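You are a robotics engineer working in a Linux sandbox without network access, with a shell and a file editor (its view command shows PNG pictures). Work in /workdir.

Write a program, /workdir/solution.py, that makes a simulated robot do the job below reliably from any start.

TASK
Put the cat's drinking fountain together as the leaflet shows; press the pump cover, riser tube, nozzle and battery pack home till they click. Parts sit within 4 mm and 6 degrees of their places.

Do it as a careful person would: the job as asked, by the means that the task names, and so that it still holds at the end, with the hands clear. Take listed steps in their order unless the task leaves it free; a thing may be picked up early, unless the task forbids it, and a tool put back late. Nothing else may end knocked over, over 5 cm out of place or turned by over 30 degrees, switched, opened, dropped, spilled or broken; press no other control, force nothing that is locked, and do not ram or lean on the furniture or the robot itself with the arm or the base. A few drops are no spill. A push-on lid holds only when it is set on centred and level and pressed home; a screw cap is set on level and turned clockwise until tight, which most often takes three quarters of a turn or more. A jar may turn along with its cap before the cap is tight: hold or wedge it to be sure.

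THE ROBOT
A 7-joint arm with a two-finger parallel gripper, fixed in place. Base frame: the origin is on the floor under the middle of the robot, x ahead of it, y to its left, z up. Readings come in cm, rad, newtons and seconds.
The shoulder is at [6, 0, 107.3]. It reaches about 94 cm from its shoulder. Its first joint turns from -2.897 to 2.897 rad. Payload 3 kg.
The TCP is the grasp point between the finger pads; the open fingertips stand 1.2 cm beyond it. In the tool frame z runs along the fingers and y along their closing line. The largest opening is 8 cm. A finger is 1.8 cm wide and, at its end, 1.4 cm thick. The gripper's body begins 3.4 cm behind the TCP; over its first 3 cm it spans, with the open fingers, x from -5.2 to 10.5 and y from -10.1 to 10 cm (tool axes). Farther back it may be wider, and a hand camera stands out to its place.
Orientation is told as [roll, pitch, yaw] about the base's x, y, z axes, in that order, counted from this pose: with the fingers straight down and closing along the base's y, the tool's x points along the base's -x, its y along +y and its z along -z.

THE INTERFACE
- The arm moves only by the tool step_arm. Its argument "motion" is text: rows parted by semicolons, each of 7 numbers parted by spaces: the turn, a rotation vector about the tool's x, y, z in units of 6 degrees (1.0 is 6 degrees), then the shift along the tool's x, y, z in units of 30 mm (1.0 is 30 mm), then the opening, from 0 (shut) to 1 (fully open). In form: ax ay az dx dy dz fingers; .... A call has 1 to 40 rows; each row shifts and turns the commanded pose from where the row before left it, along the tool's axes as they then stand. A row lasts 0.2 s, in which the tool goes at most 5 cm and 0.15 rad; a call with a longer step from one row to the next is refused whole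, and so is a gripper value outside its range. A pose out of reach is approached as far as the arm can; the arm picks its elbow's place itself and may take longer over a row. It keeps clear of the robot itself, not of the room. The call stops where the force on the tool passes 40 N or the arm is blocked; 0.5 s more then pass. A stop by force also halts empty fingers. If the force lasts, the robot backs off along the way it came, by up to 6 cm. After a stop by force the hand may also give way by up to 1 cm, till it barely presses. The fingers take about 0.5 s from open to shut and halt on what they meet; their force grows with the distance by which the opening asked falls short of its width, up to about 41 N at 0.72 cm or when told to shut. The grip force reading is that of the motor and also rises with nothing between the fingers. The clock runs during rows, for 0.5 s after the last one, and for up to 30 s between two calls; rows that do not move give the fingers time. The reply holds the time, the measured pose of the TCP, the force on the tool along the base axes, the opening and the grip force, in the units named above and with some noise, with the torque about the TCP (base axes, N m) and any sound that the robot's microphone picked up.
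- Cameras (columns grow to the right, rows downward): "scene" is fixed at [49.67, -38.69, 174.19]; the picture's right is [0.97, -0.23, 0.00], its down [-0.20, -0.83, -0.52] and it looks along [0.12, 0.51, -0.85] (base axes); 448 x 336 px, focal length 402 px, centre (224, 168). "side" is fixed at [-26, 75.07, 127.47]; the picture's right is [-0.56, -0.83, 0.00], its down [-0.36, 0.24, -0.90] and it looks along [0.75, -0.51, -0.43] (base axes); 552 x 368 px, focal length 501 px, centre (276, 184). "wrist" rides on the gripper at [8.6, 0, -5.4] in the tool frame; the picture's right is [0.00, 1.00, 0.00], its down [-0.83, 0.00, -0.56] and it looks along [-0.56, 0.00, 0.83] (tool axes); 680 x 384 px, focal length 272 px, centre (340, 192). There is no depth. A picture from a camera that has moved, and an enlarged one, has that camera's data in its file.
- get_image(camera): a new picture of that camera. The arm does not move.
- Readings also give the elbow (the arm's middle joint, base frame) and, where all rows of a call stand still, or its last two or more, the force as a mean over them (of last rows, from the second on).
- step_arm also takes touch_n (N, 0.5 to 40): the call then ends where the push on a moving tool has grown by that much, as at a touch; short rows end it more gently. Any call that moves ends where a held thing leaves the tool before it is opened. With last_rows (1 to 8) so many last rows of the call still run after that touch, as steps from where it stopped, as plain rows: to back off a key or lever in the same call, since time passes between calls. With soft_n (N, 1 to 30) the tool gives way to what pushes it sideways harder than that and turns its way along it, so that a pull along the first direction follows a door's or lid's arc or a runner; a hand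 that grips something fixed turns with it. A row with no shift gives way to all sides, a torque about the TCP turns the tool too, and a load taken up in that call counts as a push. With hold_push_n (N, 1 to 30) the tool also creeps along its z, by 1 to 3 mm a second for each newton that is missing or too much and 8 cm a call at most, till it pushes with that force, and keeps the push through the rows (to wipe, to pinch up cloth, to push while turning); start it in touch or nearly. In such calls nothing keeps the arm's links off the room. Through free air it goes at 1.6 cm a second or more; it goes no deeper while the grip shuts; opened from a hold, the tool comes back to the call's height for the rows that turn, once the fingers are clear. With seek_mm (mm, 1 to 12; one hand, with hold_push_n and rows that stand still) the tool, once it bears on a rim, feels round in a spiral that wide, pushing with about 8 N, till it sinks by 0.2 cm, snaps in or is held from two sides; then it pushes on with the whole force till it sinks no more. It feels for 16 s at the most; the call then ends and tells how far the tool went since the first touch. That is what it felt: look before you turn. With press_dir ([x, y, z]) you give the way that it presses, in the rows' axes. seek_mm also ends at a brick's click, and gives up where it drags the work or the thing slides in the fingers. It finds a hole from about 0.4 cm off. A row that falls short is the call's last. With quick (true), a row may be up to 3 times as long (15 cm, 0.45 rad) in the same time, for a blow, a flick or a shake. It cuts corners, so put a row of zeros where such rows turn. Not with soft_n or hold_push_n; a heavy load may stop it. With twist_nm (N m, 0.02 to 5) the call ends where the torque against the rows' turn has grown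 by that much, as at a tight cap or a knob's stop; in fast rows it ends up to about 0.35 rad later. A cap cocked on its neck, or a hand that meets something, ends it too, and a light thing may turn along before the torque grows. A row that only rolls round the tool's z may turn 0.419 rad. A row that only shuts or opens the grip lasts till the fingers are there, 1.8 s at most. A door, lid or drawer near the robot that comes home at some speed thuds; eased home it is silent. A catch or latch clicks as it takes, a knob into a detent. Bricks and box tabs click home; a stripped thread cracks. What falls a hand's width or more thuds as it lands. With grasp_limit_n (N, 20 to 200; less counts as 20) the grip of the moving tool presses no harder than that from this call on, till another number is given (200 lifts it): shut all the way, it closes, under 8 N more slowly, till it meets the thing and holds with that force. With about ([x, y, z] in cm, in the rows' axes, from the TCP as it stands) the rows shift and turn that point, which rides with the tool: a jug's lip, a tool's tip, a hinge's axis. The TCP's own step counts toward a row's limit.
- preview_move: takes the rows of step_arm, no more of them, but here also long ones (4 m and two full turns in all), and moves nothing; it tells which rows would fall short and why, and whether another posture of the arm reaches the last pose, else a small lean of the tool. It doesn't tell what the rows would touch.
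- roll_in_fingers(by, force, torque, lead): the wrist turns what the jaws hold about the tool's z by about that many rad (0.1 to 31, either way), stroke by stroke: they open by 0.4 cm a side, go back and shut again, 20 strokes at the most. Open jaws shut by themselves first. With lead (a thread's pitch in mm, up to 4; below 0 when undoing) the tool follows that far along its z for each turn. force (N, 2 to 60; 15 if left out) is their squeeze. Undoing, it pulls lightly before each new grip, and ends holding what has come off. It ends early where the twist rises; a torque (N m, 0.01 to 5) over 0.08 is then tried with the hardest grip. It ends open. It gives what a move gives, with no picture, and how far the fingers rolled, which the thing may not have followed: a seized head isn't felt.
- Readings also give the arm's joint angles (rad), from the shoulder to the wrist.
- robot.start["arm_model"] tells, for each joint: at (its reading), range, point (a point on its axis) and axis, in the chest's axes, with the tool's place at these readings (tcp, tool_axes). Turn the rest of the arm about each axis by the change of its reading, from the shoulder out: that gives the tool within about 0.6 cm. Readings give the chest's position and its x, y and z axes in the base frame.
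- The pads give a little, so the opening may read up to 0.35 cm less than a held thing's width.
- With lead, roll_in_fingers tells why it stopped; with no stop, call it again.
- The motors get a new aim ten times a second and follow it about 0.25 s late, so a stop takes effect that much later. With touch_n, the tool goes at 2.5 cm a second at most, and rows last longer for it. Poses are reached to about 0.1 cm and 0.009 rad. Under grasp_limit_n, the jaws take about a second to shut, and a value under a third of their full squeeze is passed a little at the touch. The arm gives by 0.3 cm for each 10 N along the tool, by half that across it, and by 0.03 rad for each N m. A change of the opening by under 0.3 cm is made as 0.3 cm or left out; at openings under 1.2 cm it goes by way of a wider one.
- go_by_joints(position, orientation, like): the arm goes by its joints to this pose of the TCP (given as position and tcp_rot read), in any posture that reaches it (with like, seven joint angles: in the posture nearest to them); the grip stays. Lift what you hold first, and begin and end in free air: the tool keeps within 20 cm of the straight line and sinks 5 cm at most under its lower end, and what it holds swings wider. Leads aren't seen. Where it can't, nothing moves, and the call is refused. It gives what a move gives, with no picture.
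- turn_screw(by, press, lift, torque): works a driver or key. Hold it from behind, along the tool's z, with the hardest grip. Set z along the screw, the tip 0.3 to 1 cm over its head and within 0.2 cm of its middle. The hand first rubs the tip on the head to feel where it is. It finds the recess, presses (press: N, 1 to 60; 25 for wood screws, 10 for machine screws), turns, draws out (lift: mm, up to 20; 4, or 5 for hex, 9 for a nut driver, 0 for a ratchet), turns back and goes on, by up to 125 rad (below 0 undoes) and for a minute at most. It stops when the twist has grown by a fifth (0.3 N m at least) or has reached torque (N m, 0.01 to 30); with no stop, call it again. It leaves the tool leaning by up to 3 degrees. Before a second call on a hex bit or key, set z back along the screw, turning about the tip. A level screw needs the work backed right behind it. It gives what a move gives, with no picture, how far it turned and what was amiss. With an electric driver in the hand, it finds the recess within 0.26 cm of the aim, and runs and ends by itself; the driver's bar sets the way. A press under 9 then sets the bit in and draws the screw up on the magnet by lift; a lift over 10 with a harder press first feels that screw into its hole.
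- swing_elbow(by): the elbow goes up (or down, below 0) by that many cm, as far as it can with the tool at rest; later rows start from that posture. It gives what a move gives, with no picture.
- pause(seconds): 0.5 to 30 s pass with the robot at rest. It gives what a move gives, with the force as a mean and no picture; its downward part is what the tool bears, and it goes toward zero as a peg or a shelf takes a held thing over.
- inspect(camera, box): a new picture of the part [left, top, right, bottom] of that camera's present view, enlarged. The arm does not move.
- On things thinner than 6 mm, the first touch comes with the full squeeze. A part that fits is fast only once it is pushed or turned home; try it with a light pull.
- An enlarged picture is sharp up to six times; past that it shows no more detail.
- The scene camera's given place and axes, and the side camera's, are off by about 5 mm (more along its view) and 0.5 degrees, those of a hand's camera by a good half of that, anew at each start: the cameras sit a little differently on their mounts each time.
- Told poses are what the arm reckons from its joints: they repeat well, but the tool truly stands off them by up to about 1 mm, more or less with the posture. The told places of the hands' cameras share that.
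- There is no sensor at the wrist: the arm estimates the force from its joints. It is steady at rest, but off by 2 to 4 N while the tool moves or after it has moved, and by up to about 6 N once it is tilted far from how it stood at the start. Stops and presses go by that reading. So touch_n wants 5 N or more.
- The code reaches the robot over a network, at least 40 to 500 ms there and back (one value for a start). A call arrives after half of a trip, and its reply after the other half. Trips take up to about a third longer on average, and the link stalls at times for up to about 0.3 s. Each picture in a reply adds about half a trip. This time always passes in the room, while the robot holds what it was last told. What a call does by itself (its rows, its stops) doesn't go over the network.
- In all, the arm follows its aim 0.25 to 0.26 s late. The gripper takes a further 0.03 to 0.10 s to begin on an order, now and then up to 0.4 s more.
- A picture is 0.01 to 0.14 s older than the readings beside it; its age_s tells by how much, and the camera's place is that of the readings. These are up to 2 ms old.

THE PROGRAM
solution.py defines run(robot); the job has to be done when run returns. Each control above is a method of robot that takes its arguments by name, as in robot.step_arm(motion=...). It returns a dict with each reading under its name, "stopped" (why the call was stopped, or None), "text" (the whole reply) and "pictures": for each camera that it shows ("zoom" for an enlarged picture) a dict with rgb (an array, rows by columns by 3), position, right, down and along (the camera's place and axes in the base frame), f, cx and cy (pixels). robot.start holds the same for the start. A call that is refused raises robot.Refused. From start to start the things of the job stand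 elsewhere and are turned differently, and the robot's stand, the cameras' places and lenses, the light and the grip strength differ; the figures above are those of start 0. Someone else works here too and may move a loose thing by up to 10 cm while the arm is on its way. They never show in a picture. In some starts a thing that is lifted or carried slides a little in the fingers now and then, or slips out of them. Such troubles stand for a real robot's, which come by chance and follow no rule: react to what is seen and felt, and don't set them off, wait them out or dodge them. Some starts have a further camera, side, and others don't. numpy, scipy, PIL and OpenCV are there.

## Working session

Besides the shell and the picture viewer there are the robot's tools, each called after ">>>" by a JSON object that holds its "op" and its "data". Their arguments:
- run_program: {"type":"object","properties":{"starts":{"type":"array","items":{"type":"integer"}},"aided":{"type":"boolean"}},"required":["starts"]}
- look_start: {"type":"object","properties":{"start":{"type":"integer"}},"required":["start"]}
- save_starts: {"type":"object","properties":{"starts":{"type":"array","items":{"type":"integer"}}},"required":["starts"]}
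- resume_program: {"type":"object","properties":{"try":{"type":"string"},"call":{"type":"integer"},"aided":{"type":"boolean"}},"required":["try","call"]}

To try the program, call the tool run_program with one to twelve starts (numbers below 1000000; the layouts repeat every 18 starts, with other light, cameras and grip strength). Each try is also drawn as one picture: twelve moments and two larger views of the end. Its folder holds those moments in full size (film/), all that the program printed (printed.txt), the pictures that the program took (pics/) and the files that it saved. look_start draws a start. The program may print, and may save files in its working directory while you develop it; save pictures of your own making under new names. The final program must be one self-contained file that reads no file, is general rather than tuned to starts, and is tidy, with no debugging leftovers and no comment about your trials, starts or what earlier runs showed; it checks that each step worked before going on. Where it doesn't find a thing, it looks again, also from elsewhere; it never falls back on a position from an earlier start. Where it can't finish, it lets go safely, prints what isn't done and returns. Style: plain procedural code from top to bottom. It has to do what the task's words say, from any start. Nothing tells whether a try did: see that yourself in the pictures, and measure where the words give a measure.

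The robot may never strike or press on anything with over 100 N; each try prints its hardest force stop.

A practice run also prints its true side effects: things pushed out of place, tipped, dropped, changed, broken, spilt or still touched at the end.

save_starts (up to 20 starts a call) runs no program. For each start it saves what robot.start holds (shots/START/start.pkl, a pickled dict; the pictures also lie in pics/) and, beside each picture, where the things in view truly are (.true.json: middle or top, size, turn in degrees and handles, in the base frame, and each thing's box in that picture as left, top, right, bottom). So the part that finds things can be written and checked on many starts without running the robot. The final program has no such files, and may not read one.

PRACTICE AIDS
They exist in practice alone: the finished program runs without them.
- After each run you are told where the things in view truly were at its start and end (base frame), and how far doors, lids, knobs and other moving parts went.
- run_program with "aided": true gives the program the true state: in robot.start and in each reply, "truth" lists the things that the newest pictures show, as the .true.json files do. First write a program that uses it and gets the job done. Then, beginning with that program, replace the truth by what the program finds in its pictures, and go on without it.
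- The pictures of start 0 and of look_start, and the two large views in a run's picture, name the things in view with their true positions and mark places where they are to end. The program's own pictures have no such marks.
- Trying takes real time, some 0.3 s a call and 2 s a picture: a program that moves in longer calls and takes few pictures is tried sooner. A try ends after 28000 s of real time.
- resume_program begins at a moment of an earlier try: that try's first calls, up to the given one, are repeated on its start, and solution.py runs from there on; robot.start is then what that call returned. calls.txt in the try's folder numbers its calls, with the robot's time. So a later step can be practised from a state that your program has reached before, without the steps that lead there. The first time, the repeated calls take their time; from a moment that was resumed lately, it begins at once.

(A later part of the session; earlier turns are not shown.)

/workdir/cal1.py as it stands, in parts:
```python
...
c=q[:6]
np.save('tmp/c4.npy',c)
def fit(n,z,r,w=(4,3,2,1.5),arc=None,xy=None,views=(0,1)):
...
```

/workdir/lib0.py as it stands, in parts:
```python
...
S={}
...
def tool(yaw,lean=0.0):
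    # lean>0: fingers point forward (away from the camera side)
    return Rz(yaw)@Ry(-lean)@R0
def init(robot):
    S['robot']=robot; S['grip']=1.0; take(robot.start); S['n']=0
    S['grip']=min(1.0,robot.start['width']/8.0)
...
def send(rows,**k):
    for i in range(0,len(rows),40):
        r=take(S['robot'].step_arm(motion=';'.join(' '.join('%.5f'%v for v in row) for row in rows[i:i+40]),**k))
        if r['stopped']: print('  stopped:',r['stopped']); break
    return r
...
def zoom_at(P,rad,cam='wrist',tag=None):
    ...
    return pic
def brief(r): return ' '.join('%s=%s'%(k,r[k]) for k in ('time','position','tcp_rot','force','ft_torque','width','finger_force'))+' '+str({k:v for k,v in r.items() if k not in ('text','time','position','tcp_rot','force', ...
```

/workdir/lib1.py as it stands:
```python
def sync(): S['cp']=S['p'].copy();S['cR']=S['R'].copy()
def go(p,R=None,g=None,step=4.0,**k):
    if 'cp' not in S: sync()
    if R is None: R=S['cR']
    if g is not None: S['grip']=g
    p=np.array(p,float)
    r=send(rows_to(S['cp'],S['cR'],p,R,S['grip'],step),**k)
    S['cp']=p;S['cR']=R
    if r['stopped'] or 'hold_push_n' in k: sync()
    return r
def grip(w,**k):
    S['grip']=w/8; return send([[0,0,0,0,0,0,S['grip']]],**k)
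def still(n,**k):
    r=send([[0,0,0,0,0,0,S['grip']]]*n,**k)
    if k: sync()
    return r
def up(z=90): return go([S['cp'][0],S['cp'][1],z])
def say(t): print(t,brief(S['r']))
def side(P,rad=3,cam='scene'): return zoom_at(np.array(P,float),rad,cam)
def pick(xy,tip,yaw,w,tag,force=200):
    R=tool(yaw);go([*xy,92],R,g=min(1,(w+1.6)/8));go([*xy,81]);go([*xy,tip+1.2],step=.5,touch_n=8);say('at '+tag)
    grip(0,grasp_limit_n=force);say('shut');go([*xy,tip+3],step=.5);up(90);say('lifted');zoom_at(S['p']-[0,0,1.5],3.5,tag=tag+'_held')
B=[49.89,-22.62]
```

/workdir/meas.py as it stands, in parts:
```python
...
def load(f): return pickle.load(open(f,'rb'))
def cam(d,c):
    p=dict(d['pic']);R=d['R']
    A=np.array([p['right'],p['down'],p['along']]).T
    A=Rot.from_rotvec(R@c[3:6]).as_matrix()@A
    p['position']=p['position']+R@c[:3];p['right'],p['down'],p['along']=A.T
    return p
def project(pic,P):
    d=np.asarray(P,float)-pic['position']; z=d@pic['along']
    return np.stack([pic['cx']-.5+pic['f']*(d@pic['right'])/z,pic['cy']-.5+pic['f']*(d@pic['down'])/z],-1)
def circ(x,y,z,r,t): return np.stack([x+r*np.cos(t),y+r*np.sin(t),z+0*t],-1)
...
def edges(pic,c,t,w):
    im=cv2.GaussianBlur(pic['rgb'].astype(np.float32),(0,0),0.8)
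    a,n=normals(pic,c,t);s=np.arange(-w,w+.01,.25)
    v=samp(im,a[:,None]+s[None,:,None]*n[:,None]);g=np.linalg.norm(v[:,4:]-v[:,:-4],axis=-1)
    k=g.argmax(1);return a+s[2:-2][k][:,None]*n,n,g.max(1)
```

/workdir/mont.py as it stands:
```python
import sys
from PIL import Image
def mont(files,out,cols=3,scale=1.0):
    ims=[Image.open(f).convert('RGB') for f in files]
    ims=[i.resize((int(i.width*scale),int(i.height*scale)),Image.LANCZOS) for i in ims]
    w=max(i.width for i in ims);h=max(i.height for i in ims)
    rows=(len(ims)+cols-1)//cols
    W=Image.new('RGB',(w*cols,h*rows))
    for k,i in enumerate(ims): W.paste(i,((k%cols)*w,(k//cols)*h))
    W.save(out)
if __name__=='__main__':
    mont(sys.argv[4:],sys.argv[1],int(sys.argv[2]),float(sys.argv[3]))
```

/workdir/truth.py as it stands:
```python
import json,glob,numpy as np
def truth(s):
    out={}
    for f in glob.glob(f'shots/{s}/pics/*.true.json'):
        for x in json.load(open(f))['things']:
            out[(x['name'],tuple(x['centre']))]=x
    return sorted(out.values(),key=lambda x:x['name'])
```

```bash
cd /workdir; D=$(ls -d runs/* | tail -1); head -20 $D/printed.txt | cut -c1-260; python3 mont.py tmp/a.png 4 0.55 $D/pics/*zoom.png
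```

```text
at pump time=5.4 position=[47.31, 7.97, 77.37] tcp_rot=[0.0, 0.0, 0.0] force=[-0.9, -0.2, 1.9] ft_torque=[0.32, -0.03, -0.09] width=5.0 finger_force=0.0 {'stopped': None}
shut time=6.9 position=[47.3, 7.96, 77.37] tcp_rot=[0.0, 0.0, 0.0] force=[-1.1, -0.2, 1.9] ft_torque=[0.28, -0.04, -0.1] width=3.22 finger_force=25.8 {'stopped': None, 'mean force': [-0.96, -0.25, 1.94]}
lifted time=9.6 position=[47.25, 7.88, 89.98] tcp_rot=[0.0, 0.002, 0.0] force=[-0.6, 0.6, -1.1] ft_torque=[0.01, 0.19, -0.35] width=3.22 finger_force=26.0 {'stopped': None}
pump down time=16.9 position=[49.95, -22.64, 79.15] tcp_rot=[0.0, 0.003, -0.401] force=[0.0, 0.2, 0.1] ft_torque=[-0.03, 0.35, -0.16] width=3.22 finger_force=25.8 {'stopped': None}
open time=18.1 position=[49.94, -22.64, 79.16] tcp_rot=[0.0, 0.003, -0.401] force=[-0.1, 0.1, 0.6] ft_torque=[-0.03, 0.37, -0.17] width=4.62 finger_force=0.1 {'stopped': None, 'mean force': [-0.05, 0.17, 0.48]}
at imp time=25.7 position=[47.28, -0.87, 77.04] tcp_rot=[0.0, 0.0, -0.003] force=[0.2, 0.2, 1.8] ft_torque=[0.01, 0.12, -0.22] width=3.42 finger_force=0.1 {'stopped': None}
shut time=26.7 position=[47.33, -0.88, 77.07] tcp_rot=[0.0, 0.0, -0.003] force=[-0.1, 0.6, 1.7] ft_torque=[-0.08, 0.12, -0.24] width=1.65 finger_force=26.0 {'stopped': None, 'mean force': [0.03, 0.38, 1.79]}
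lifted time=29.3 position=[47.32, -0.81, 90.02] tcp_rot=[0.0, 0.002, -0.002] force=[-0.6, 0.4, 0.0] ft_torque=[0.07, 0.07, -0.28] width=1.65 finger_force=25.9 {'stopped': None}
imp down time=37.2 position=[49.97, -22.62, 79.03] tcp_rot=[0.005, 0.002, -0.398] force=[-1.5, -0.4, 1.7] ft_torque=[-0.06, 0.12, -0.08] width=1.66 finger_force=26.4 {'stopped': None}
open time=38.4 position=[49.97, -22.62, 79.04] tcp_rot=[0.005, 0.002, -0.398] force=[-1.4, -0.4, 1.8] ft_torque=[-0.07, 0.15, -0.08] width=2.96 finger_force=0.1 {'stopped': None, 'mean force': [-1.46, -0.38, 1.78]}
at cover time=47.0 position=[53.51, 14.8, 76.3] tcp_rot=[-0.002, 0.0, 0.002] force=[-0.3, -0.6, 2.0] ft_torque=[0.02, 0.05, -0.14] width=5.56 finger_force=0.0 {'stopped': None}
shut time=48.4 position=[53.5, 14.79, 76.3] tcp_rot=[-0.002, 0.0, 0.002] force=[-0.2, -0.6, 2.0] ft_torque=[0.04, 0.05, -0.15] width=3.87 finger_force=25.9 {'stopped': None, 'mean force': [-0.27, -0.63, 2.01]}
lifted time=51.0 position=[53.45, 14.81, 89.83] tcp_rot=[-0.002, 0.002, 0.003] force=[-0.4, -0.9, -0.6] ft_torque=[0.07, 0.08, -0.24] width=3.87 finger_force=26.1 {'stopped': None}
  stopped: stopped in row 20: the force on the tool changed by as much as was asked; the commanded pose now lies on the row's line, as far along as the tool got
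cover down time=59.8 position=[49.95, -22.62, 79.19] tcp_rot=[-0.002, 0.003, -0.396] force=[-1.4, 0.2, 1.3] ft_torque=[0.0, -0.02, -0.22] width=3.87 finger_force=26.0 {'stopped': "stopped in row 20: the force on the tool changed by as much as was asked; the co
push 10 time=62.5 position=[49.98, -22.65, 79.16] tcp_rot=[-0.002, 0.0, -0.396] force=[-2.0, 0.3, 10.0] ft_torque=[0.02, -0.03, -0.2] width=3.87 finger_force=26.1 {'stopped': None, 'mean force': [-2.16, 0.53, 9.46]}
push 15 time=65.2 position=[50.01, -22.69, 79.18] tcp_rot=[-0.002, -0.002, -0.396] force=[-2.9, 1.1, 14.4] ft_torque=[0.01, 0.0, -0.22] width=3.87 finger_force=26.3 {'stopped': None, 'mean force': [-3.09, 1.15, 14.2]}
push 20 time=67.8 position=[50.02, -22.7, 79.03] tcp_rot=[-0.004, -0.003, -0.396] force=[-5.1, 1.6, 19.8] ft_torque=[0.15, 0.07, -0.13] width=3.87 finger_force=25.7 {'stopped': None, 'mean force': [-5.06, 1.27, 19.36], 'heard': 'snap'}
  stopped: stopped in row 4: the force on the tool passed its limit at 105 N (the readings are from after the stop); the commanded pose is now the measured one
push 25 time=69.0 position=[49.96, -22.62, 79.02] tcp_rot=[0.003, -0.009, -0.397] force=[-0.5, -2.1, 1.4] ft_torque=[0.22, 0.07, -0.44] width=3.87 finger_force=26.3 {'stopped': 'stopped in row 4: the force on the tool passed its limit at 105 N (the readings ar
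```

View /workdir/tmp/a.png

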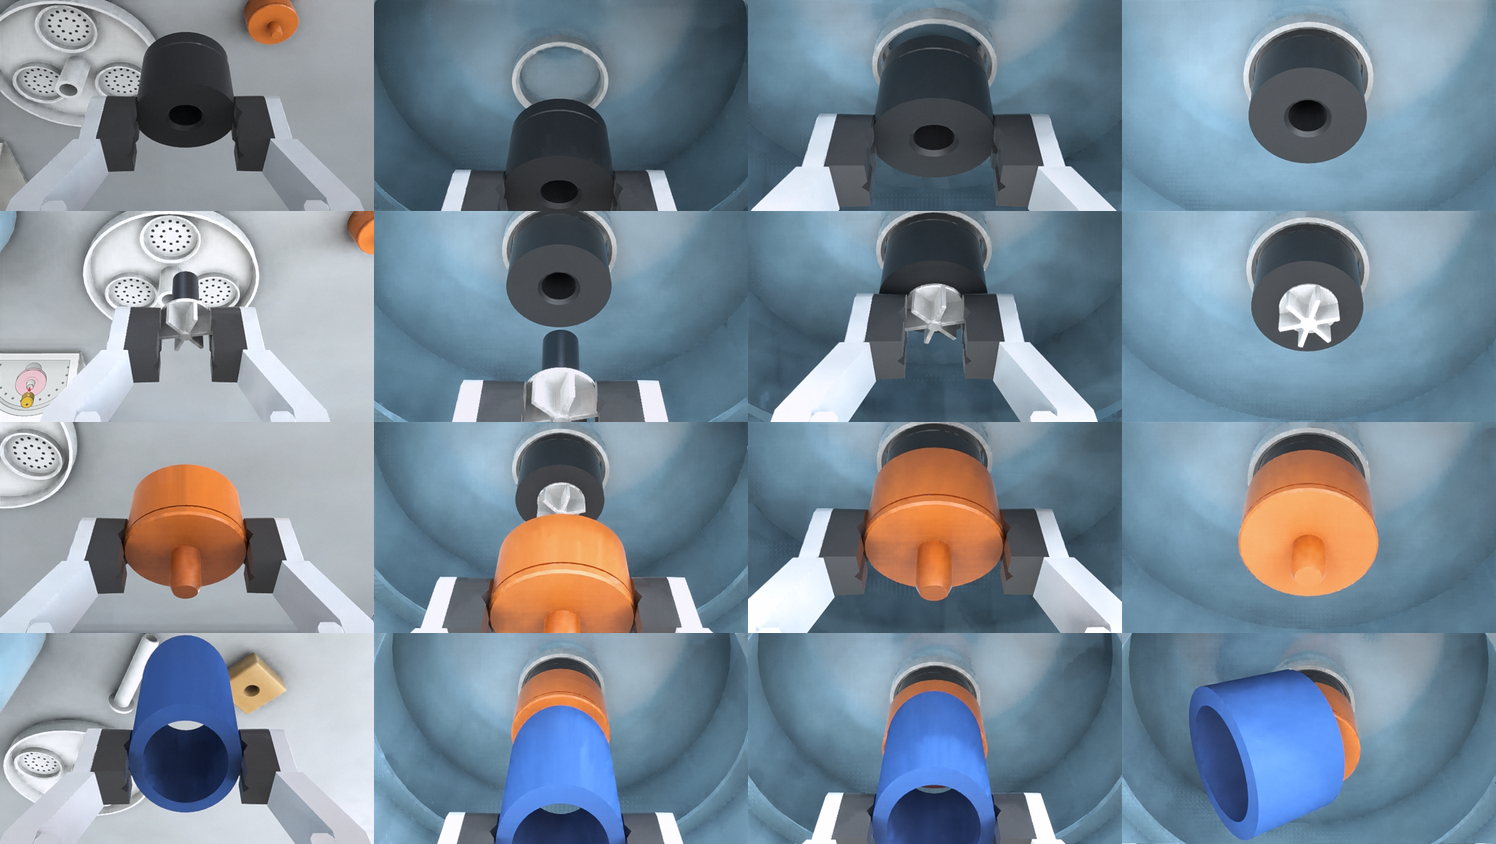

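```bash
cd /workdir; cat > t1.py <<'EOF'
from meas import *
c=np.load('tmp/c4.npy')
def un(pic,u,v,z):
    d=pic['along']+pic['right']*(u+.5-pic['cx'])/pic['f']+pic['down']*(v+.5-pic['cy'])/pic['f'];return pic['position']+d*(z-pic['position'][2])/d[2]
pic=cam(load('runs/004_start2/tube0.pkl'),c)
a=un(pic,256.5,61.5,74.72);b=un(pic,420,321,75.25);print(a,b,np.linalg.norm(a-b),np.degrees(np.arctan2(*(a-b)[1::-1])))
pic=cam(load('runs/004_start2/basket0.pkl'),c)
for u,v in ((334,99),(262,238),(417,232)):
    p=un(pic,u,v,75.0)-[59.36,-2.135,0];print(p,np.hypot(*p[:2]),np.degrees(np.arctan2(p[1],p[0])))
# ring
t=np.linspace(0,2*np.pi,120,endpoint=False)
ds=[load(f'runs/005_start0/ring{j}.pkl') for j in range(3)]
for r0 in (2.1,1.9,1.75):
  q=np.r_[58.53,26.07,75.6,r0,0,0,0]
  for ww in (10,6,4,3,2,1.5):
    E=[edges(cam(d,np.r_[q[4:],0,0,0]),q[:4],t,ww) for d in ds]
    q=least_squares(lambda q:np.concatenate([((project(cam(d,np.r_[q[4:],0,0,0]),circ(*q[:4],t))-e)*n).sum(1) for d,(e,n,g) in zip(ds,E)]+[q[4:]/.3]),q,loss='cauchy',f_scale=.4).x
  print(q.round(3))
EOF
python3 t1.py; cat runs/008_start2/calls.txt | sed -n 28,36p
```

```text
[40.48720729 -8.76045962 74.72      ] [47.41457452 -6.11798173 75.25      ] 7.43316931809497 -159.12040491073694
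[-4.49581092e+00  1.15353724e-02  7.50000000e+01] 4.495825722182766 179.85299054674772
[ 2.21206026 -3.89318179 75.        ] 4.477731017741173 -60.395269472596574
[ 2.23955645  3.87028932 75.        ] 4.471549227121796 59.94402955037773
[ 5.8459e+01  2.6042e+01  7.5542e+01  2.2560e+00  1.0000e+00  6.5000e-02
 -1.6980e+00]
[5.8487e+01 2.6119e+01 7.5435e+01 1.9550e+00 4.0000e-03 5.9000e-02
 2.5000e-02]
[ 5.8615e+01  2.5970e+01  7.5873e+01  1.8730e+00  7.0100e-01 -6.1000e-02
 -1.5250e+00]
28 37.3 s inspect
29 38.4 s step_arm
30 39.4 s step_arm
31 39.5 s inspect
32 40.6 s step_arm
33 43.2 s step_arm
34 44.4 s step_arm
35 47.0 s step_arm
36 48.4 s step_arm
```

```bash
cd /workdir; python3 -c "
from truth import *
for s in range(18):
    t={}
    for k in (s,s+18):
        for x in truth(k):
            if not any(np.hypot(*(np.array(x['centre'][:2])-y['centre'][:2]))<1 for y in t.values()): t[len(t)]=x
    t=list(t.values())
    b=[x for x in t if 'bowl' in x['name']][0];y=np.radians(b['yaw']);u=np.array([np.cos(y),np.sin(y)]);B=np.array(b['centre'][:2])-1.8*u
    o=[x for x in t if x is not b and 'leaf' not in x['name']]
    d=sorted((round(float(np.hypot(*(x['centre'][:2]-B))),1),x['name'].split()[-1][:4]) for x in o)
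    rad=lambda x:max(x['size'][0],x['size'][2] if x['tilt'] else 0)/2
    gap=min((round(float(np.hypot(*(np.array(x['centre'][:2])-z['centre'][:2]))-rad(x)-rad(z)),1),x['name'].split()[-1][:4],z['name'].split()[-1][:4]) for x in o for z in o if x is not z)
    L=[x for x in t if 'leaf' in x['name']]
    ls=''
    if L:
        a=np.radians(L[0]['yaw']);n=np.array([-np.sin(a),np.cos(a)]);tt=np.array([np.cos(a),np.sin(a)]);c=np.array(L[0]['centre'][:2])
        ls=(L[0]['yaw'],((B-c)@n).round(1),((B-c)@tt).round(1),max((round(float((x['centre'][:2]-c)@n),1),x['name'][-4:]) for x in o if abs((x['centre'][:2]-c)@tt)<25))
    print(s,b['yaw'],d[:4],[v for v in d if v[1] in('tube','pack')],gap,ls)
" | sed "s/np.float64//g; s/'//g"
```

```text
0 -45.0 [(14.9, cove), (15.6, pump), (17.8, nozz), (19.8, filt)] [(20.3, tube), (29.1, pack)] (3.3, bask, slee) 
1 -92.0 [(11.9, impe), (16.1, filt), (16.9, nozz), (20.7, spou)] [(21.0, tube), (34.3, pack)] (3.0, filt, nozz) 
2 -90.0 [(16.2, tube), (17.5, nozz), (19.1, slee), (21.8, impe)] [(16.2, tube), (40.9, pack)] (2.8, impe, tube) 
3 2.0 [(15.4, filt), (16.3, nozz), (17.6, slee), (18.2, cove)] [(21.6, pack), (46.4, tube)] (2.0, filt, pack) 
4 7.0 [(16.6, bloc), (19.5, slee), (21.1, tube), (23.1, bask)] [(21.1, tube), (61.7, pack)] (-0.2, bloc, tube) 
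5 1.0 [(13.6, pump), (16.2, slee), (17.2, tube), (20.3, spou)] [(17.2, tube), (48.7, pack)] (3.2, filt, nozz) 
6 -175.0 [(14.4, filt), (16.7, pump), (18.5, filt), (19.3, pack)] [(19.3, pack), (21.6, tube)] (4.3, bloc, slee) (3.0, (-29.8), (-3.9), (-18.5, tube))
7 177.0 [(15.8, spou), (17.8, nozz), (20.3, cove), (21.1, tube)] [(21.1, tube), (43.6, pack)] (1.6, bloc, tube) 
8 179.0 [(14.3, tube), (16.4, filt), (17.4, cove), (18.7, filt)] [(14.3, tube), (28.8, pack)] (3.3, pack, spou) 
9 -93.0 [(17.3, nozz), (18.7, cove), (22.3, bask), (26.6, pack)] [(26.6, pack), (48.6, tube)] (3.3, slee, tube) (-89.0, (-23.9), (-4.3), (-21.7, dish))
10 -97.0 [(15.1, pump), (17.6, filt), (18.1, tube), (18.8, pack)] [(18.1, tube), (18.8, pack)] (2.8, bloc, tube) 
11 -93.0 [(15.8, slee), (20.5, filt), (25.9, cove), (26.7, bloc)] [(29.6, pack), (30.7, tube)] (-0.4, bloc, tube) 
12 106.0 [(16.2, nozz), (17.2, filt), (18.3, pack), (21.0, pump)] [(18.3, pack), (21.7, tube)] (-0.1, bloc, tube) 
13 41.0 [(15.6, pack), (17.9, pump), (18.0, impe), (18.6, bloc)] [(15.6, pack), (28.5, tube)] (4.5, filt, filt) 
14 86.0 [(15.6, impe), (16.5, pump), (16.8, nozz), (17.2, slee)] [(22.7, tube), (34.4, pack)] (3.8, filt, nozz) (-3.0, (-28.5), (-2.8), (-20.4, over))
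15 -38.0 [(14.2, cove), (15.1, tube), (16.5, spou), (17.6, impe)] [(15.1, tube), (23.6, pack)] (3.6, bloc, slee) 
16 2.0 [(14.3, filt), (16.5, impe), (17.1, filt), (17.9, tube)] [(17.9, tube), (23.6, pack)] (3.7, bloc, pump) (-3.0, (-31.8), (4.1), (-13.5, zzle))
17 65.0 [(18.8, filt), (22.0, pump), (23.0, bloc), (27.1, pack)] [(27.1, pack), (32.9, tube)] (3.5, filt, pack) 
```

```bash
cd /workdir; python3 - <<'EOF'
s=open('lib0.py').read()
s=s[:s.index('def brief')]+"""def brief(r): return 't%s p%s r%s F%s w%s g%s %s %s'%(r['time'],r['position'],r['tcp_rot'],r['force'],r['width'],r['finger_force'],r.get('heard',''),(r['stopped'] or '')[:70])
def tr(*names):
    for x in S['robot'].get_image(camera='scene')['truth']:
        if any(n in x['name'] for n in names): print('   T',x['name'],x['centre'],x['yaw'],x['tilt'],x['foot_top_z'])
"""
s=s.replace("print('  stopped:',r['stopped']); break","break")
open('lib0.py','w').write(s)
EOF
cat > exp4.py <<'EOF'
def run(robot):
    init(robot);sync();R=tool(-0.4)
    pick([53.45,14.8],76.2,0,1.6,'cover')
    go([*B,90],R);go([*B,83])
    go([*B,79.6],step=.2,touch_n=6);say('cover down');zoom_at(np.array([*B,78]),3,tag='cover_in')
    for f in (12,18,24,30):
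        r=still(10,hold_push_n=f);say('push %d'%f)
        if r.get('heard'): break
    go(S['cp']+[0,0,.2]);grip(2.4);say('open');up(84);up();tr('cover')
    xy=[35.0,-10.59];go([*xy,92],tool(.8),g=7/8);go([*xy,81]);go([*xy,77.6],step=.5,touch_n=8);say('at')
    grip(5.4);say('shut');go([*xy,80],step=.5);up(90);say('lifted');zoom_at(S['p']-[0,0,1.5],3.5,tag='sleeve_held')
    go([*B,90],R);go([*B,84.5])
    go([*B,79.3],step=.2,touch_n=6);say('sleeve down');zoom_at(np.array([*B,78]),4,tag='sleeve_in')
    grip(7);say('open');up(85);zoom_at(np.array([*B,78]),4,tag='sleeve_done');up();tr('sleeve')
    G=[43.95,-7.44]
    go([*G,90],tool(np.radians(20.9+45)),g=.75);go([*G,80]);go([*G,75.45],step=.5,touch_n=8);say('at');zoom_at(np.array([*G,75]),5)
    S['grip']=0;send([[0,0,0,0,0,0,w/8] for w in np.arange(5,0.5,-.4)]+[[0,0,0,0,0,0,0]]*3);say('shut');zoom_at(np.array([*G,75]),5)
    up(80);say('lift');up(88);tr('tube')
EOF
cat lib0.py lib1.py exp4.py > solution.py
```

```text
(no output)
```

>>> {"op": "resume_program", "data": {"try": "008_start2", "call": 32, "aided": true}}

```text
start 2: the program ran to its end; ended at 106 s after 43 calls; force stops 0; side effects: wj riser is still touched; picture: runs/009_start2/film.png
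truly, at the start (base frame, cm): cat fountain bowl middle [49.9, -24.4, 78.2], turned -90.0 degrees; fountain pump middle [47.3, 7.9, 75.3], turned -15.0 degrees; impeller middle [47.4, -0.9, 75.3], turned 99.0 degrees; foam sleeve middle [35.0, -10.6, 75.7], turned -13.0 degrees; filter basket middle [59.4, -2.1, 75.7], turned 90.0 degrees; carbon filter middle [34.0, -48.7, 74.8], turned 32.0 degrees; carbon filter middle [62.8, -44.9, 74.8], turned 43.0 degrees; carbon filter middle [33.0, -60.4, 74.8], turned -59.0 degrees; steel drinking dish middle [49.0, -51.1, 75.1], turned 179.0 degrees; flower spout middle [32.3, -37.3, 74.8], turned -167.0 degrees; pump cover middle [53.5, 14.8, 75.6], turned -23.0 degrees; riser tube middle [44.0, -7.5, 74.9], turned 125.0 degrees; nozzle middle [32.9, -26.6, 74.8], turned -174.0 degrees; battery pack middle [64.1, -61.0, 75.0], turned 157.0 degrees; small drying block middle [37.8, 0.5, 74.8], turned -90.0 degrees
truly, at the end (base frame, cm): cat fountain bowl middle [49.9, -24.4, 78.2], turned -90.0 degrees; fountain pump middle [49.9, -22.7, 76.3], turned -38.0 degrees; impeller middle [49.9, -22.6, 77.1], turned 80.0 degrees; foam sleeve middle [49.9, -22.5, 76.7], turned -81.0 degrees; filter basket middle [59.4, -2.1, 75.7], turned 90.0 degrees; carbon filter middle [34.0, -48.7, 74.8], turned 32.0 degrees; carbon filter middle [62.8, -44.9, 74.8], turned 43.0 degrees; carbon filter middle [33.0, -60.4, 74.8], turned -59.0 degrees; steel drinking dish middle [49.0, -51.1, 75.1], turned 179.0 degrees; flower spout middle [32.3, -37.3, 74.8], turned -167.0 degrees; pump cover middle [49.9, -22.7, 78.4], turned -46.0 degrees; riser tube middle [44.0, -7.2, 87.4], turned 171.0 degrees; nozzle middle [32.9, -26.6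, 74.8], turned -174.0 degrees; battery pack middle [64.1, -61.0, 75.0], turned 157.0 degrees; small drying block middle [37.8, 0.5, 74.8], turned -90.0 degrees
at cover t48.6 p[53.61, 14.67, 77.33] r[-0.002, 0.0, -0.005] F[-1.1, -1.1, 1.2] w3.26 g0.1  stopped in row 8: the force on the tool changed by as much as was aske
shut t50.0 p[53.6, 14.67, 77.33] r[-0.002, 0.0, -0.005] F[-1.3, -1.2, 0.6] w0.83 g25.9  
lifted t52.6 p[53.39, 14.84, 89.99] r[-0.002, 0.0, -0.005] F[-1.5, 0.7, -0.5] w0.83 g25.8  
cover down t60.4 p[49.99, -22.62, 80.25] r[-0.002, -0.004, -0.394] F[-1.2, 1.6, 1.2] w0.83 g25.5  stopped in row 17: the force on the tool changed by as much as was ask
push 12 t63.2 p[50.07, -22.68, 80.21] r[-0.002, -0.007, -0.394] F[-1.8, 1.8, 11.9] w0.83 g26.1  
push 18 t65.8 p[50.07, -22.72, 80.1] r[-0.002, -0.007, -0.393] F[-3.6, 2.7, 17.4] w0.83 g26.0 snap 
open t67.9 p[50.06, -22.71, 80.12] r[-0.002, -0.004, -0.394] F[-0.3, 1.1, 1.3] w2.43 g0.0  
   T pump cover [50.0, -22.7, 78.4] -46.0 0 [76.8, 80.1]
at t75.6 p[34.93, -10.49, 76.89] r[0.007, 0.0, 0.796] F[-1.9, -0.9, 0.5] w6.96 g0.0  
shut t76.9 p[34.93, -10.49, 76.9] r[0.005, -0.001, 0.796] F[-1.8, -0.8, 1.0] w5.39 g0.7  stopped in row 1: the held thing left the tool; the commanded pose is 
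lifted t79.7 p[34.95, -10.49, 89.3] r[0.005, 0.0, 0.794] F[-0.4, -0.2, -0.9] w5.39 g1.0  
sleeve down t89.6 p[49.8, -22.65, 78.99] r[0.0, 0.005, -0.405] F[-1.0, -0.5, 0.8] w5.58 g8.4  stopped in row 27: the force on the tool changed by as much as was ask
open t90.7 p[49.82, -22.57, 78.98] r[-0.002, 0.005, -0.407] F[-1.3, -1.0, 0.6] w6.97 g0.1  
   T foam sleeve [49.9, -22.5, 76.7] -81.0 0 [75.0, 78.4]
at t99.9 p[43.9, -7.37, 75.41] r[-0.003, 0.002, 1.152] F[-2.6, -0.3, 1.4] w5.97 g0.1  
shut t104.1 p[43.91, -7.38, 75.42] r[-0.003, 0.002, 1.152] F[-2.7, -0.3, 1.1] w1.31 g16.8  
lift t105.3 p[43.86, -7.36, 79.92] r[-0.002, 0.002, 1.152] F[-1.6, -0.1, -1.9] w1.31 g17.0  
   T riser tube [44.0, -7.2, 87.4] 171.0 94 [85.7, 89.2]
```

```bash
cd /workdir; D=$(ls -d runs/* | tail -1); echo $D; python3 mont.py tmp/a.png 4 0.55 $D/pics/*zoom.png
```

```text
runs/009_start2
```

View /workdir/tmp/a.png

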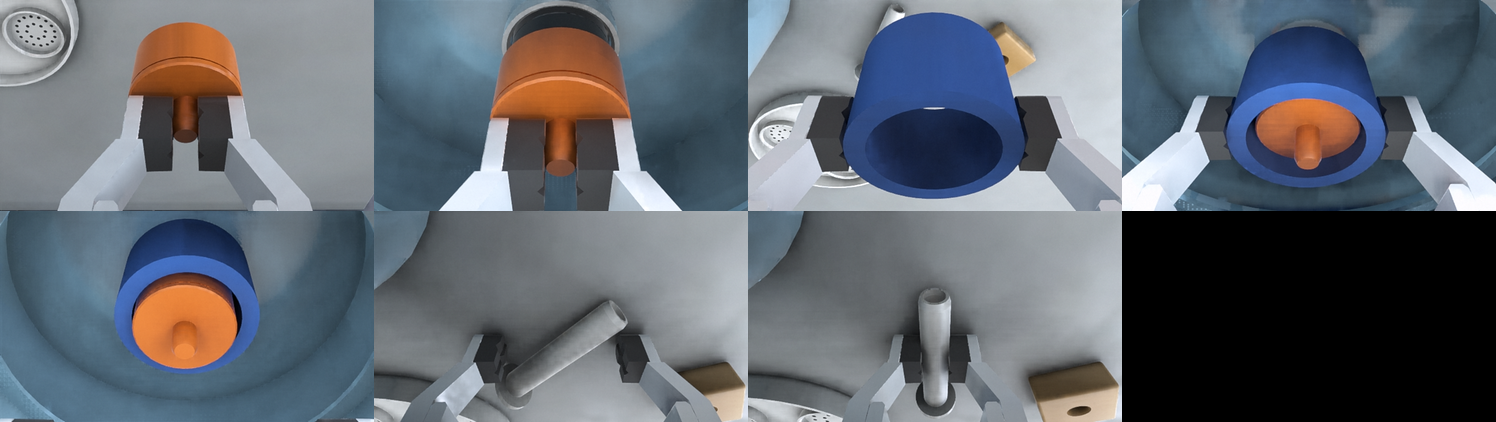

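```bash
cd /workdir; python3 - <<'EOF'
s=open('lib1.py').read()
s=s.replace("""    if r['stopped'] or 'hold_push_n' in k: sync()
""","""    if r['stopped'] or 'hold_push_n' in k or (not k and np.linalg.norm(S['p']-p)>.17): sync()
""")
s+='''
def fine(p,R=None):
    p=np.array(p,float)
    if R is None: R=S['cR']
    go(p+[0,0,.6],R);sync();go(p,R)
'''
open('lib1.py','w').write(s)
EOF
cat > exp4.py <<'EOF'
def run(robot):
    init(robot);sync();S['grip']=0
    az=.4;a=np.array([np.cos(az),np.sin(az),0]);G=np.array([45,16.5,0])
    go(G+[0,0,88],tool(az));go(G+[0,0,78]);go(G+[0,0,75.2],step=.2,touch_n=6);say('down');grip(3.5);up(80);tr('tube')
    G=G-2.55*a
    go(G+[0,0,80],tool(az,np.radians(15)));go(G+[0,0,75.45],step=.3,touch_n=6);say('at');grip(0);say('shut');up(90);zoom_at(S['p']+3*a,5,tag='tube_held')
    R=tool(az,np.radians(-79));G=np.array([45,16.5,0])
    go(G+[0,0,90],R);say('turned');print(S['r']['joint angles']);robot.get_image(camera='wrist');side(G+[0,0,87],6,'side')
    go(G+[0,0,82.5]);go(G+[0,0,79.5],step=.2,touch_n=6);say('stand');side(G+[0,0,80],12,'side')
    grip(4);say('open');go(S['cp']+[0,0,4]-0*a,step=1);up(90);tr('tube')
    go(G+[0,0,90],tool(az));zoom_at(G+[0,0,78],6,tag='tube_standing')
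    print([x for x in S['r']['truth'] if 'tube' in x['name']])
EOF
cat lib0.py lib1.py exp4.py > solution.py; tail -3 runs/009_start2/calls.txt
```

```text
73 105.3 s step_arm
74 106.3 s step_arm
75 106.4 s get_image
```

>>> {"op": "resume_program", "data": {"try": "009_start2", "call": 74, "aided": true}}

```text
start 2: the program crashed; ended at 124 s after 13 calls; force stops 1, the hardest at 40 N; side effects: none; picture: runs/010_start2/film.png
truly, at the start (base frame, cm): cat fountain bowl middle [49.9, -24.4, 78.2], turned -90.0 degrees; fountain pump middle [47.3, 7.9, 75.3], turned -15.0 degrees; impeller middle [47.4, -0.9, 75.3], turned 99.0 degrees; foam sleeve middle [35.0, -10.6, 75.7], turned -13.0 degrees; filter basket middle [59.4, -2.1, 75.7], turned 90.0 degrees; carbon filter middle [34.0, -48.7, 74.8], turned 32.0 degrees; carbon filter middle [62.8, -44.9, 74.8], turned 43.0 degrees; carbon filter middle [33.0, -60.4, 74.8], turned -59.0 degrees; steel drinking dish middle [49.0, -51.1, 75.1], turned 179.0 degrees; flower spout middle [32.3, -37.3, 74.8], turned -167.0 degrees; pump cover middle [53.5, 14.8, 75.6], turned -23.0 degrees; riser tube middle [44.0, -7.5, 74.9], turned 125.0 degrees; nozzle middle [32.9, -26.6, 74.8], turned -174.0 degrees; battery pack middle [64.1, -61.0, 75.0], turned 157.0 degrees; small drying block middle [37.8, 0.5, 74.8], turned -90.0 degrees
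truly, at the end (base frame, cm): cat fountain bowl middle [49.9, -24.4, 78.2], turned -90.0 degrees; fountain pump middle [49.9, -22.6, 76.3], turned -38.0 degrees; impeller middle [49.9, -22.6, 77.1], turned 80.0 degrees; foam sleeve middle [35.0, -10.6, 75.7], turned -13.0 degrees; filter basket middle [59.5, -2.1, 75.7], turned 90.0 degrees; carbon filter middle [34.0, -48.7, 74.8], turned 32.0 degrees; carbon filter middle [62.8, -44.9, 74.8], turned 43.0 degrees; carbon filter middle [33.0, -60.4, 74.8], turned -59.0 degrees; steel drinking dish middle [49.0, -51.1, 75.1], turned 179.0 degrees; flower spout middle [32.3, -37.3, 74.8], turned -167.0 degrees; pump cover middle [40.7, 13.6, 75.5], turned 37.0 degrees; riser tube middle [44.0, -7.5, 74.9], turned 125.0 degrees; nozzle middle [32.9, -26.6, 74.8], turned -174.0 degrees; battery pack middle [64.1, -61.0, 75.0], turned 157.0 degrees; small drying block middle [37.8, 0.5, 74.8], turned -90.0 degrees
down t113.0 p[45.1, 16.59, 75.29] r[0.0, -0.002, 0.396] F[-0.7, -1.6, 2.2] w2.06 g25.4  
   T riser tube [44.0, -7.5, 74.9] 125.0 94 [73.2, 76.6]
at t117.8 p[42.79, 15.65, 79.25] r[-0.004, -0.264, 0.403] F[-1.4, -1.0, 3.2] w3.47 g0.3  stopped in row 5: the force on the tool changed by as much as was aske
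shut t118.8 p[42.84, 15.5, 79.58] r[-0.005, -0.265, 0.403] F[1.3, 0.3, 12.5] w0.0 g20.3  
turned t123.4 p[45.06, 16.55, 89.98] r[-0.012, 1.377, 0.387] F[-2.4, 0.3, 1.5] w0.0 g20.3  
[-2.049, -1.054, 2.264, 1.553, 0.316, 2.248, -0.508]
Traceback (most recent call last):
  File "solution.py", line 89, in run
    go(G+[0,0,90],R);say('turned');print(S['r']['joint angles']);robot.get_image(camera='wrist');side(G+[0,0,87],6,'side')
                                                                                                 ~~~~^^^^^^^^^^^^^^^^^^^^^
  File "solution.py", line 72, in side
    def side(P,rad=3,cam='scene'): return zoom_at(np.array(P,float),rad,cam)
                                          ~~~~~~~^^^^^^^^^^^^^^^^^^^^^^^^^^^
  File "solution.py", line 42, in zoom_at
    c=wrist_cam() if cam=='wrist' else S['robot'].start['pictures'][cam]
                                       ~~~~~~~~~~~~~~~~~~~~~~~~~~~~^^^^^
KeyError: 'side'
```

```bash
cd /workdir; D=$(ls -d runs/* | tail -1); echo $D; tail -2 $D/calls.txt; python3 mont.py tmp/a.png 3 0.7 $(ls $D/pics/*zoom.png $D/pics/*wrist.png | tail -5)
```

```text
runs/010_start2
86 123.4 s step_arm
87 123.5 s get_image
```

View /workdir/tmp/a.png

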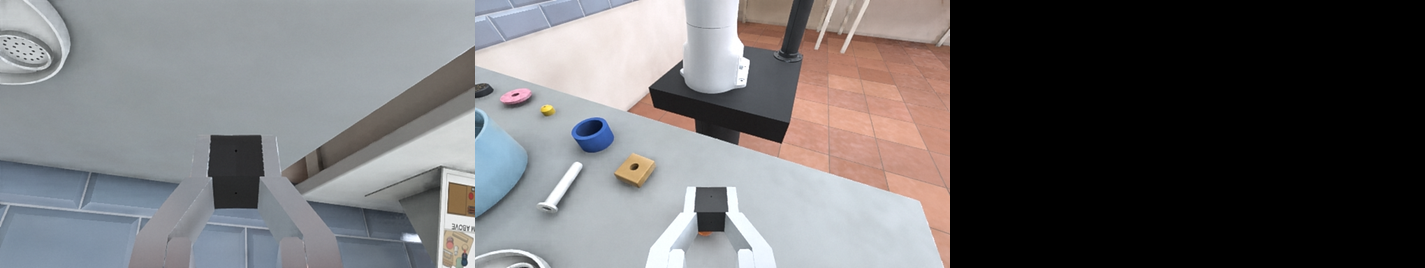

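```bash
cd /workdir; ls runs/010_start2/film; diff <(cut -d' ' -f1,2,4 runs/009_start2/calls.txt) <(cut -d' ' -f1,2,4 runs/010_start2/calls.txt) | head -30
```

```text
00_40s.png
01_46s.png
02_51s.png
03_65s.png
04_72s.png
05_78s.png
06_89s.png
07_95s.png
08_104s.png
09_115s.png
10_123s.png
11_124s.png
40,70c40,70
< 40 55.4 step_arm
< 41 56.4 step_arm
< 42 60.4 step_arm
< 43 60.6 inspect
< 44 63.2 step_arm
< 45 65.8 step_arm
< 46 66.7 step_arm
< 47 67.9 step_arm
< 48 68.7 step_arm
< 49 69.8 step_arm
< 50 69.9 get_image
< 51 72.3 step_arm
< 52 73.6 step_arm
< 53 75.6 step_arm
< 54 76.9 step_arm
< 55 78.5 step_arm
< 56 79.7 step_arm
< 57 79.8 inspect
< 58 82.3 step_arm
< 59 83.3 step_arm
< 60 89.6 step_arm
< 61 89.7 inspect
< 62 90.7 step_arm
< 63 91.8 step_arm
< 64 91.9 inspect
< 65 92.9 step_arm
< 66 93.0 get_image
< 67 96.1 step_arm
< 68 97.3 step_arm
```

View /workdir/runs/010_start2/film.png

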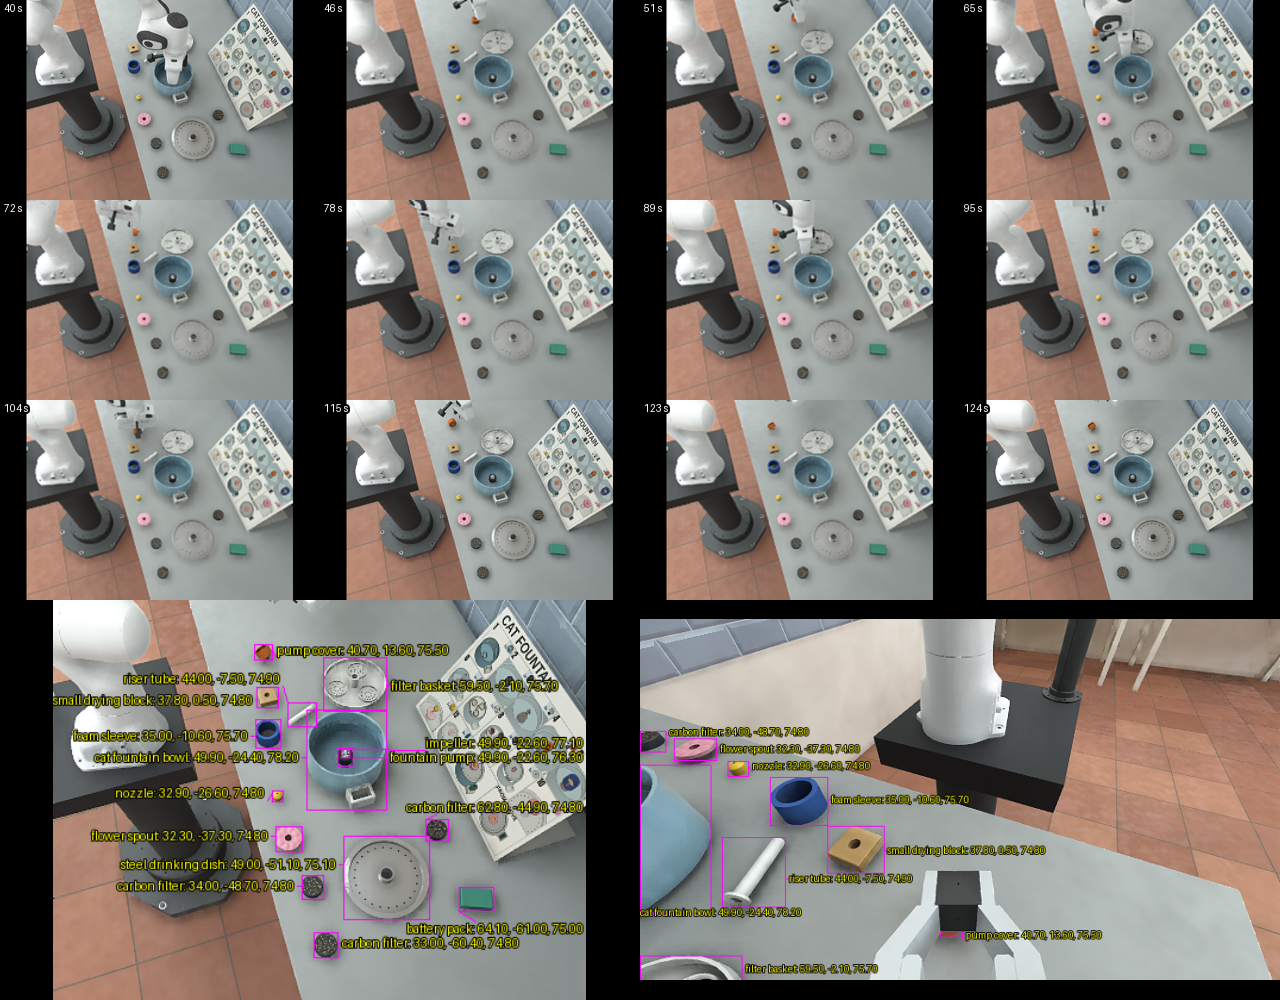

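```bash
cd /workdir; sed -i "s/        if r\['stopped'\]: break/        if r['stopped']:\n            if 'touch_n' not in k: print('  STOP',r['stopped'][:90])\n            break/" lib0.py; cat > exp4.py <<'EOF'
def press(fs=(12,18,24,30),**k):
    for f in fs:
        r=still(10,hold_push_n=f,**k);say('push %d'%f)
        if r.get('heard'): break
    go(S['cp']+[0,0,.3+f*.03]);sync()
def lower(xy,z0,z1,R,tag):
    go([*xy,max(90,z0)],R);fine([*xy,z0],R);zoom_at(S['p']-[0,0,3],5);go([*xy,z1],step=.2,touch_n=6);say(tag+' down')
def run(robot):
    init(robot);sync();R=tool(-0.4)
    pick([47.29,7.9],76.15,0,3.4,'pump');lower(B,81,79.15,R,'pump');grip(4.6);up()
    pick([47.33,-0.87],76.1,0,1.8,'imp');lower(B,82,79.25,R,'imp');grip(3);up()
    pick([53.45,14.8],76.2,0,1.6,'cover');lower(B,82.5,79.6,R,'cover');press();grip(2.4);up()
    xy=[35.0,-10.59];go([*xy,92],tool(.8),g=7/8);go([*xy,81]);go([*xy,77.6],step=.5,touch_n=8);grip(5.4);go([*xy,80],step=.5);up(90)
    lower(B,83.5,79.3,R,'sleeve');grip(7);up();tr('pump','imp','sleeve')
    G=[43.95,-7.44]
    go([*G,90],tool(np.radians(20.9+45)),g=.75);go([*G,80]);go([*G,75.45],step=.5,touch_n=8)
    S['grip']=0;send([[0,0,0,0,0,0,w/8] for w in np.arange(5,0.5,-.4)]+[[0,0,0,0,0,0,0]]*3);say('shut');up(88)
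    az=.4;a=np.array([np.cos(az),np.sin(az),0]);G=np.array([45,16.5,0])
    go(G+[0,0,88],tool(az));go(G+[0,0,78]);go(G+[0,0,75.2],step=.2,touch_n=6);say('down');grip(3.5);up(80);tr('tube')
    G=G-2.55*a
    go(G+[0,0,80],tool(az,np.radians(15)));go(G+[0,0,75.45],step=.3,touch_n=6);say('at');grip(0);say('shut');up(90);zoom_at(S['p']+3*a,5,tag='tube_held')
    Rs=tool(az,np.radians(-79));G=np.array([45,16.5,0])
    go(G+[0,0,90],Rs);say('turned');print(S['r']['joint angles']);robot.get_image(camera='wrist');side(G+[0,0,87],6,'side')
    go(G+[0,0,82.5]);go(G+[0,0,79.5],step=.2,touch_n=6);say('stand');side(G+[0,0,80],12,'side')
    grip(4);say('open');go(S['cp']+[0,0,4],step=1);up(90);tr('tube')
    go(G+[0,0,90],tool(az));zoom_at(G+[0,0,78],6,tag='tube_standing');print(S['r']['joint angles'])
    t=[x for x in robot.get_image(camera='wrist')['truth'] if 'tube' in x['name']][0];print(t)
    xy=np.array(t['centre'][:2])+[-.06,.02]
    go([*xy,90],tool(az),g=.4);fine([*xy,83.5]);go([*xy,80.3],step=.3,touch_n=6);grip(0);say('tube top');up(92);zoom_at(S['p']-[0,0,3],4,tag='tube_held2')
    lower(B,87.5,84.5,R,'tube');press();grip(3);up(93);tr('tube');zoom_at(np.array([*B,83]),6,tag='tube_done')
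    pick([59.36,-2.135],75.6,0,2.2,'basket');up(97);side(S['p'],9,'side')
    go([*B,97],R);fine([*B,89.8]);robot.get_image(camera='wrist');go([*B,81],step=.2,touch_n=6);say('basket down');grip(3.6);up(95);tr('basket');zoom_at(np.array([*B,81]),9,tag='basket_done')
    for k,xy in enumerate(([33.89,-48.63],[62.72,-44.86],[32.9,-60.35])):
        pick(xy,74.7,-.8,4.4,'filter%d'%k);up(93)
        an=np.pi-.4+k*2*np.pi/3;P=np.array(B)+4.48*np.array([np.cos(an),np.sin(an)])
        yaw=(an+np.pi/2+.4)%np.pi-np.pi/2-.4
        go([*P,93],tool(yaw));fine([*P,85]);go([*P,80.5],step=.2,touch_n=6);say('filter down');zoom_at(S['p']-[0,0,1],5);grip(5.4);up(95)
    tr('filter')
    pick([48.87,-51.08],74.8,-.9,3.0,'dish');up(97);side(S['p'],9,'side')
    go([*B,97],R);fine([*B,89.5]);go([*B,82],step=.2,touch_n=6);say('dish down');grip(4.4);up(95);tr('dish');zoom_at(np.array([*B,83]),9,tag='dish_done')
    pick([32.26,-37.26],74.6,-.8,5.5,'flower');up(95);side(S['p'],4,'side');lower(B,89.5,84,R,'flower');grip(7);up(95);tr('flower');zoom_at(np.array([*B,85]),4,tag='flower_done')
    pick([32.81,-26.53],74.3,0.2,2.2,'nozzle');up(95);side(S['p'],4,'side');lower(B,89.5,84,R,'nozzle');press();grip(4);up(95);tr('nozzle');zoom_at(np.array([*B,85]),4,tag='nozzle_done')
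EOF
cat lib0.py lib1.py exp4.py > solution.py
```

```text
(no output)
```

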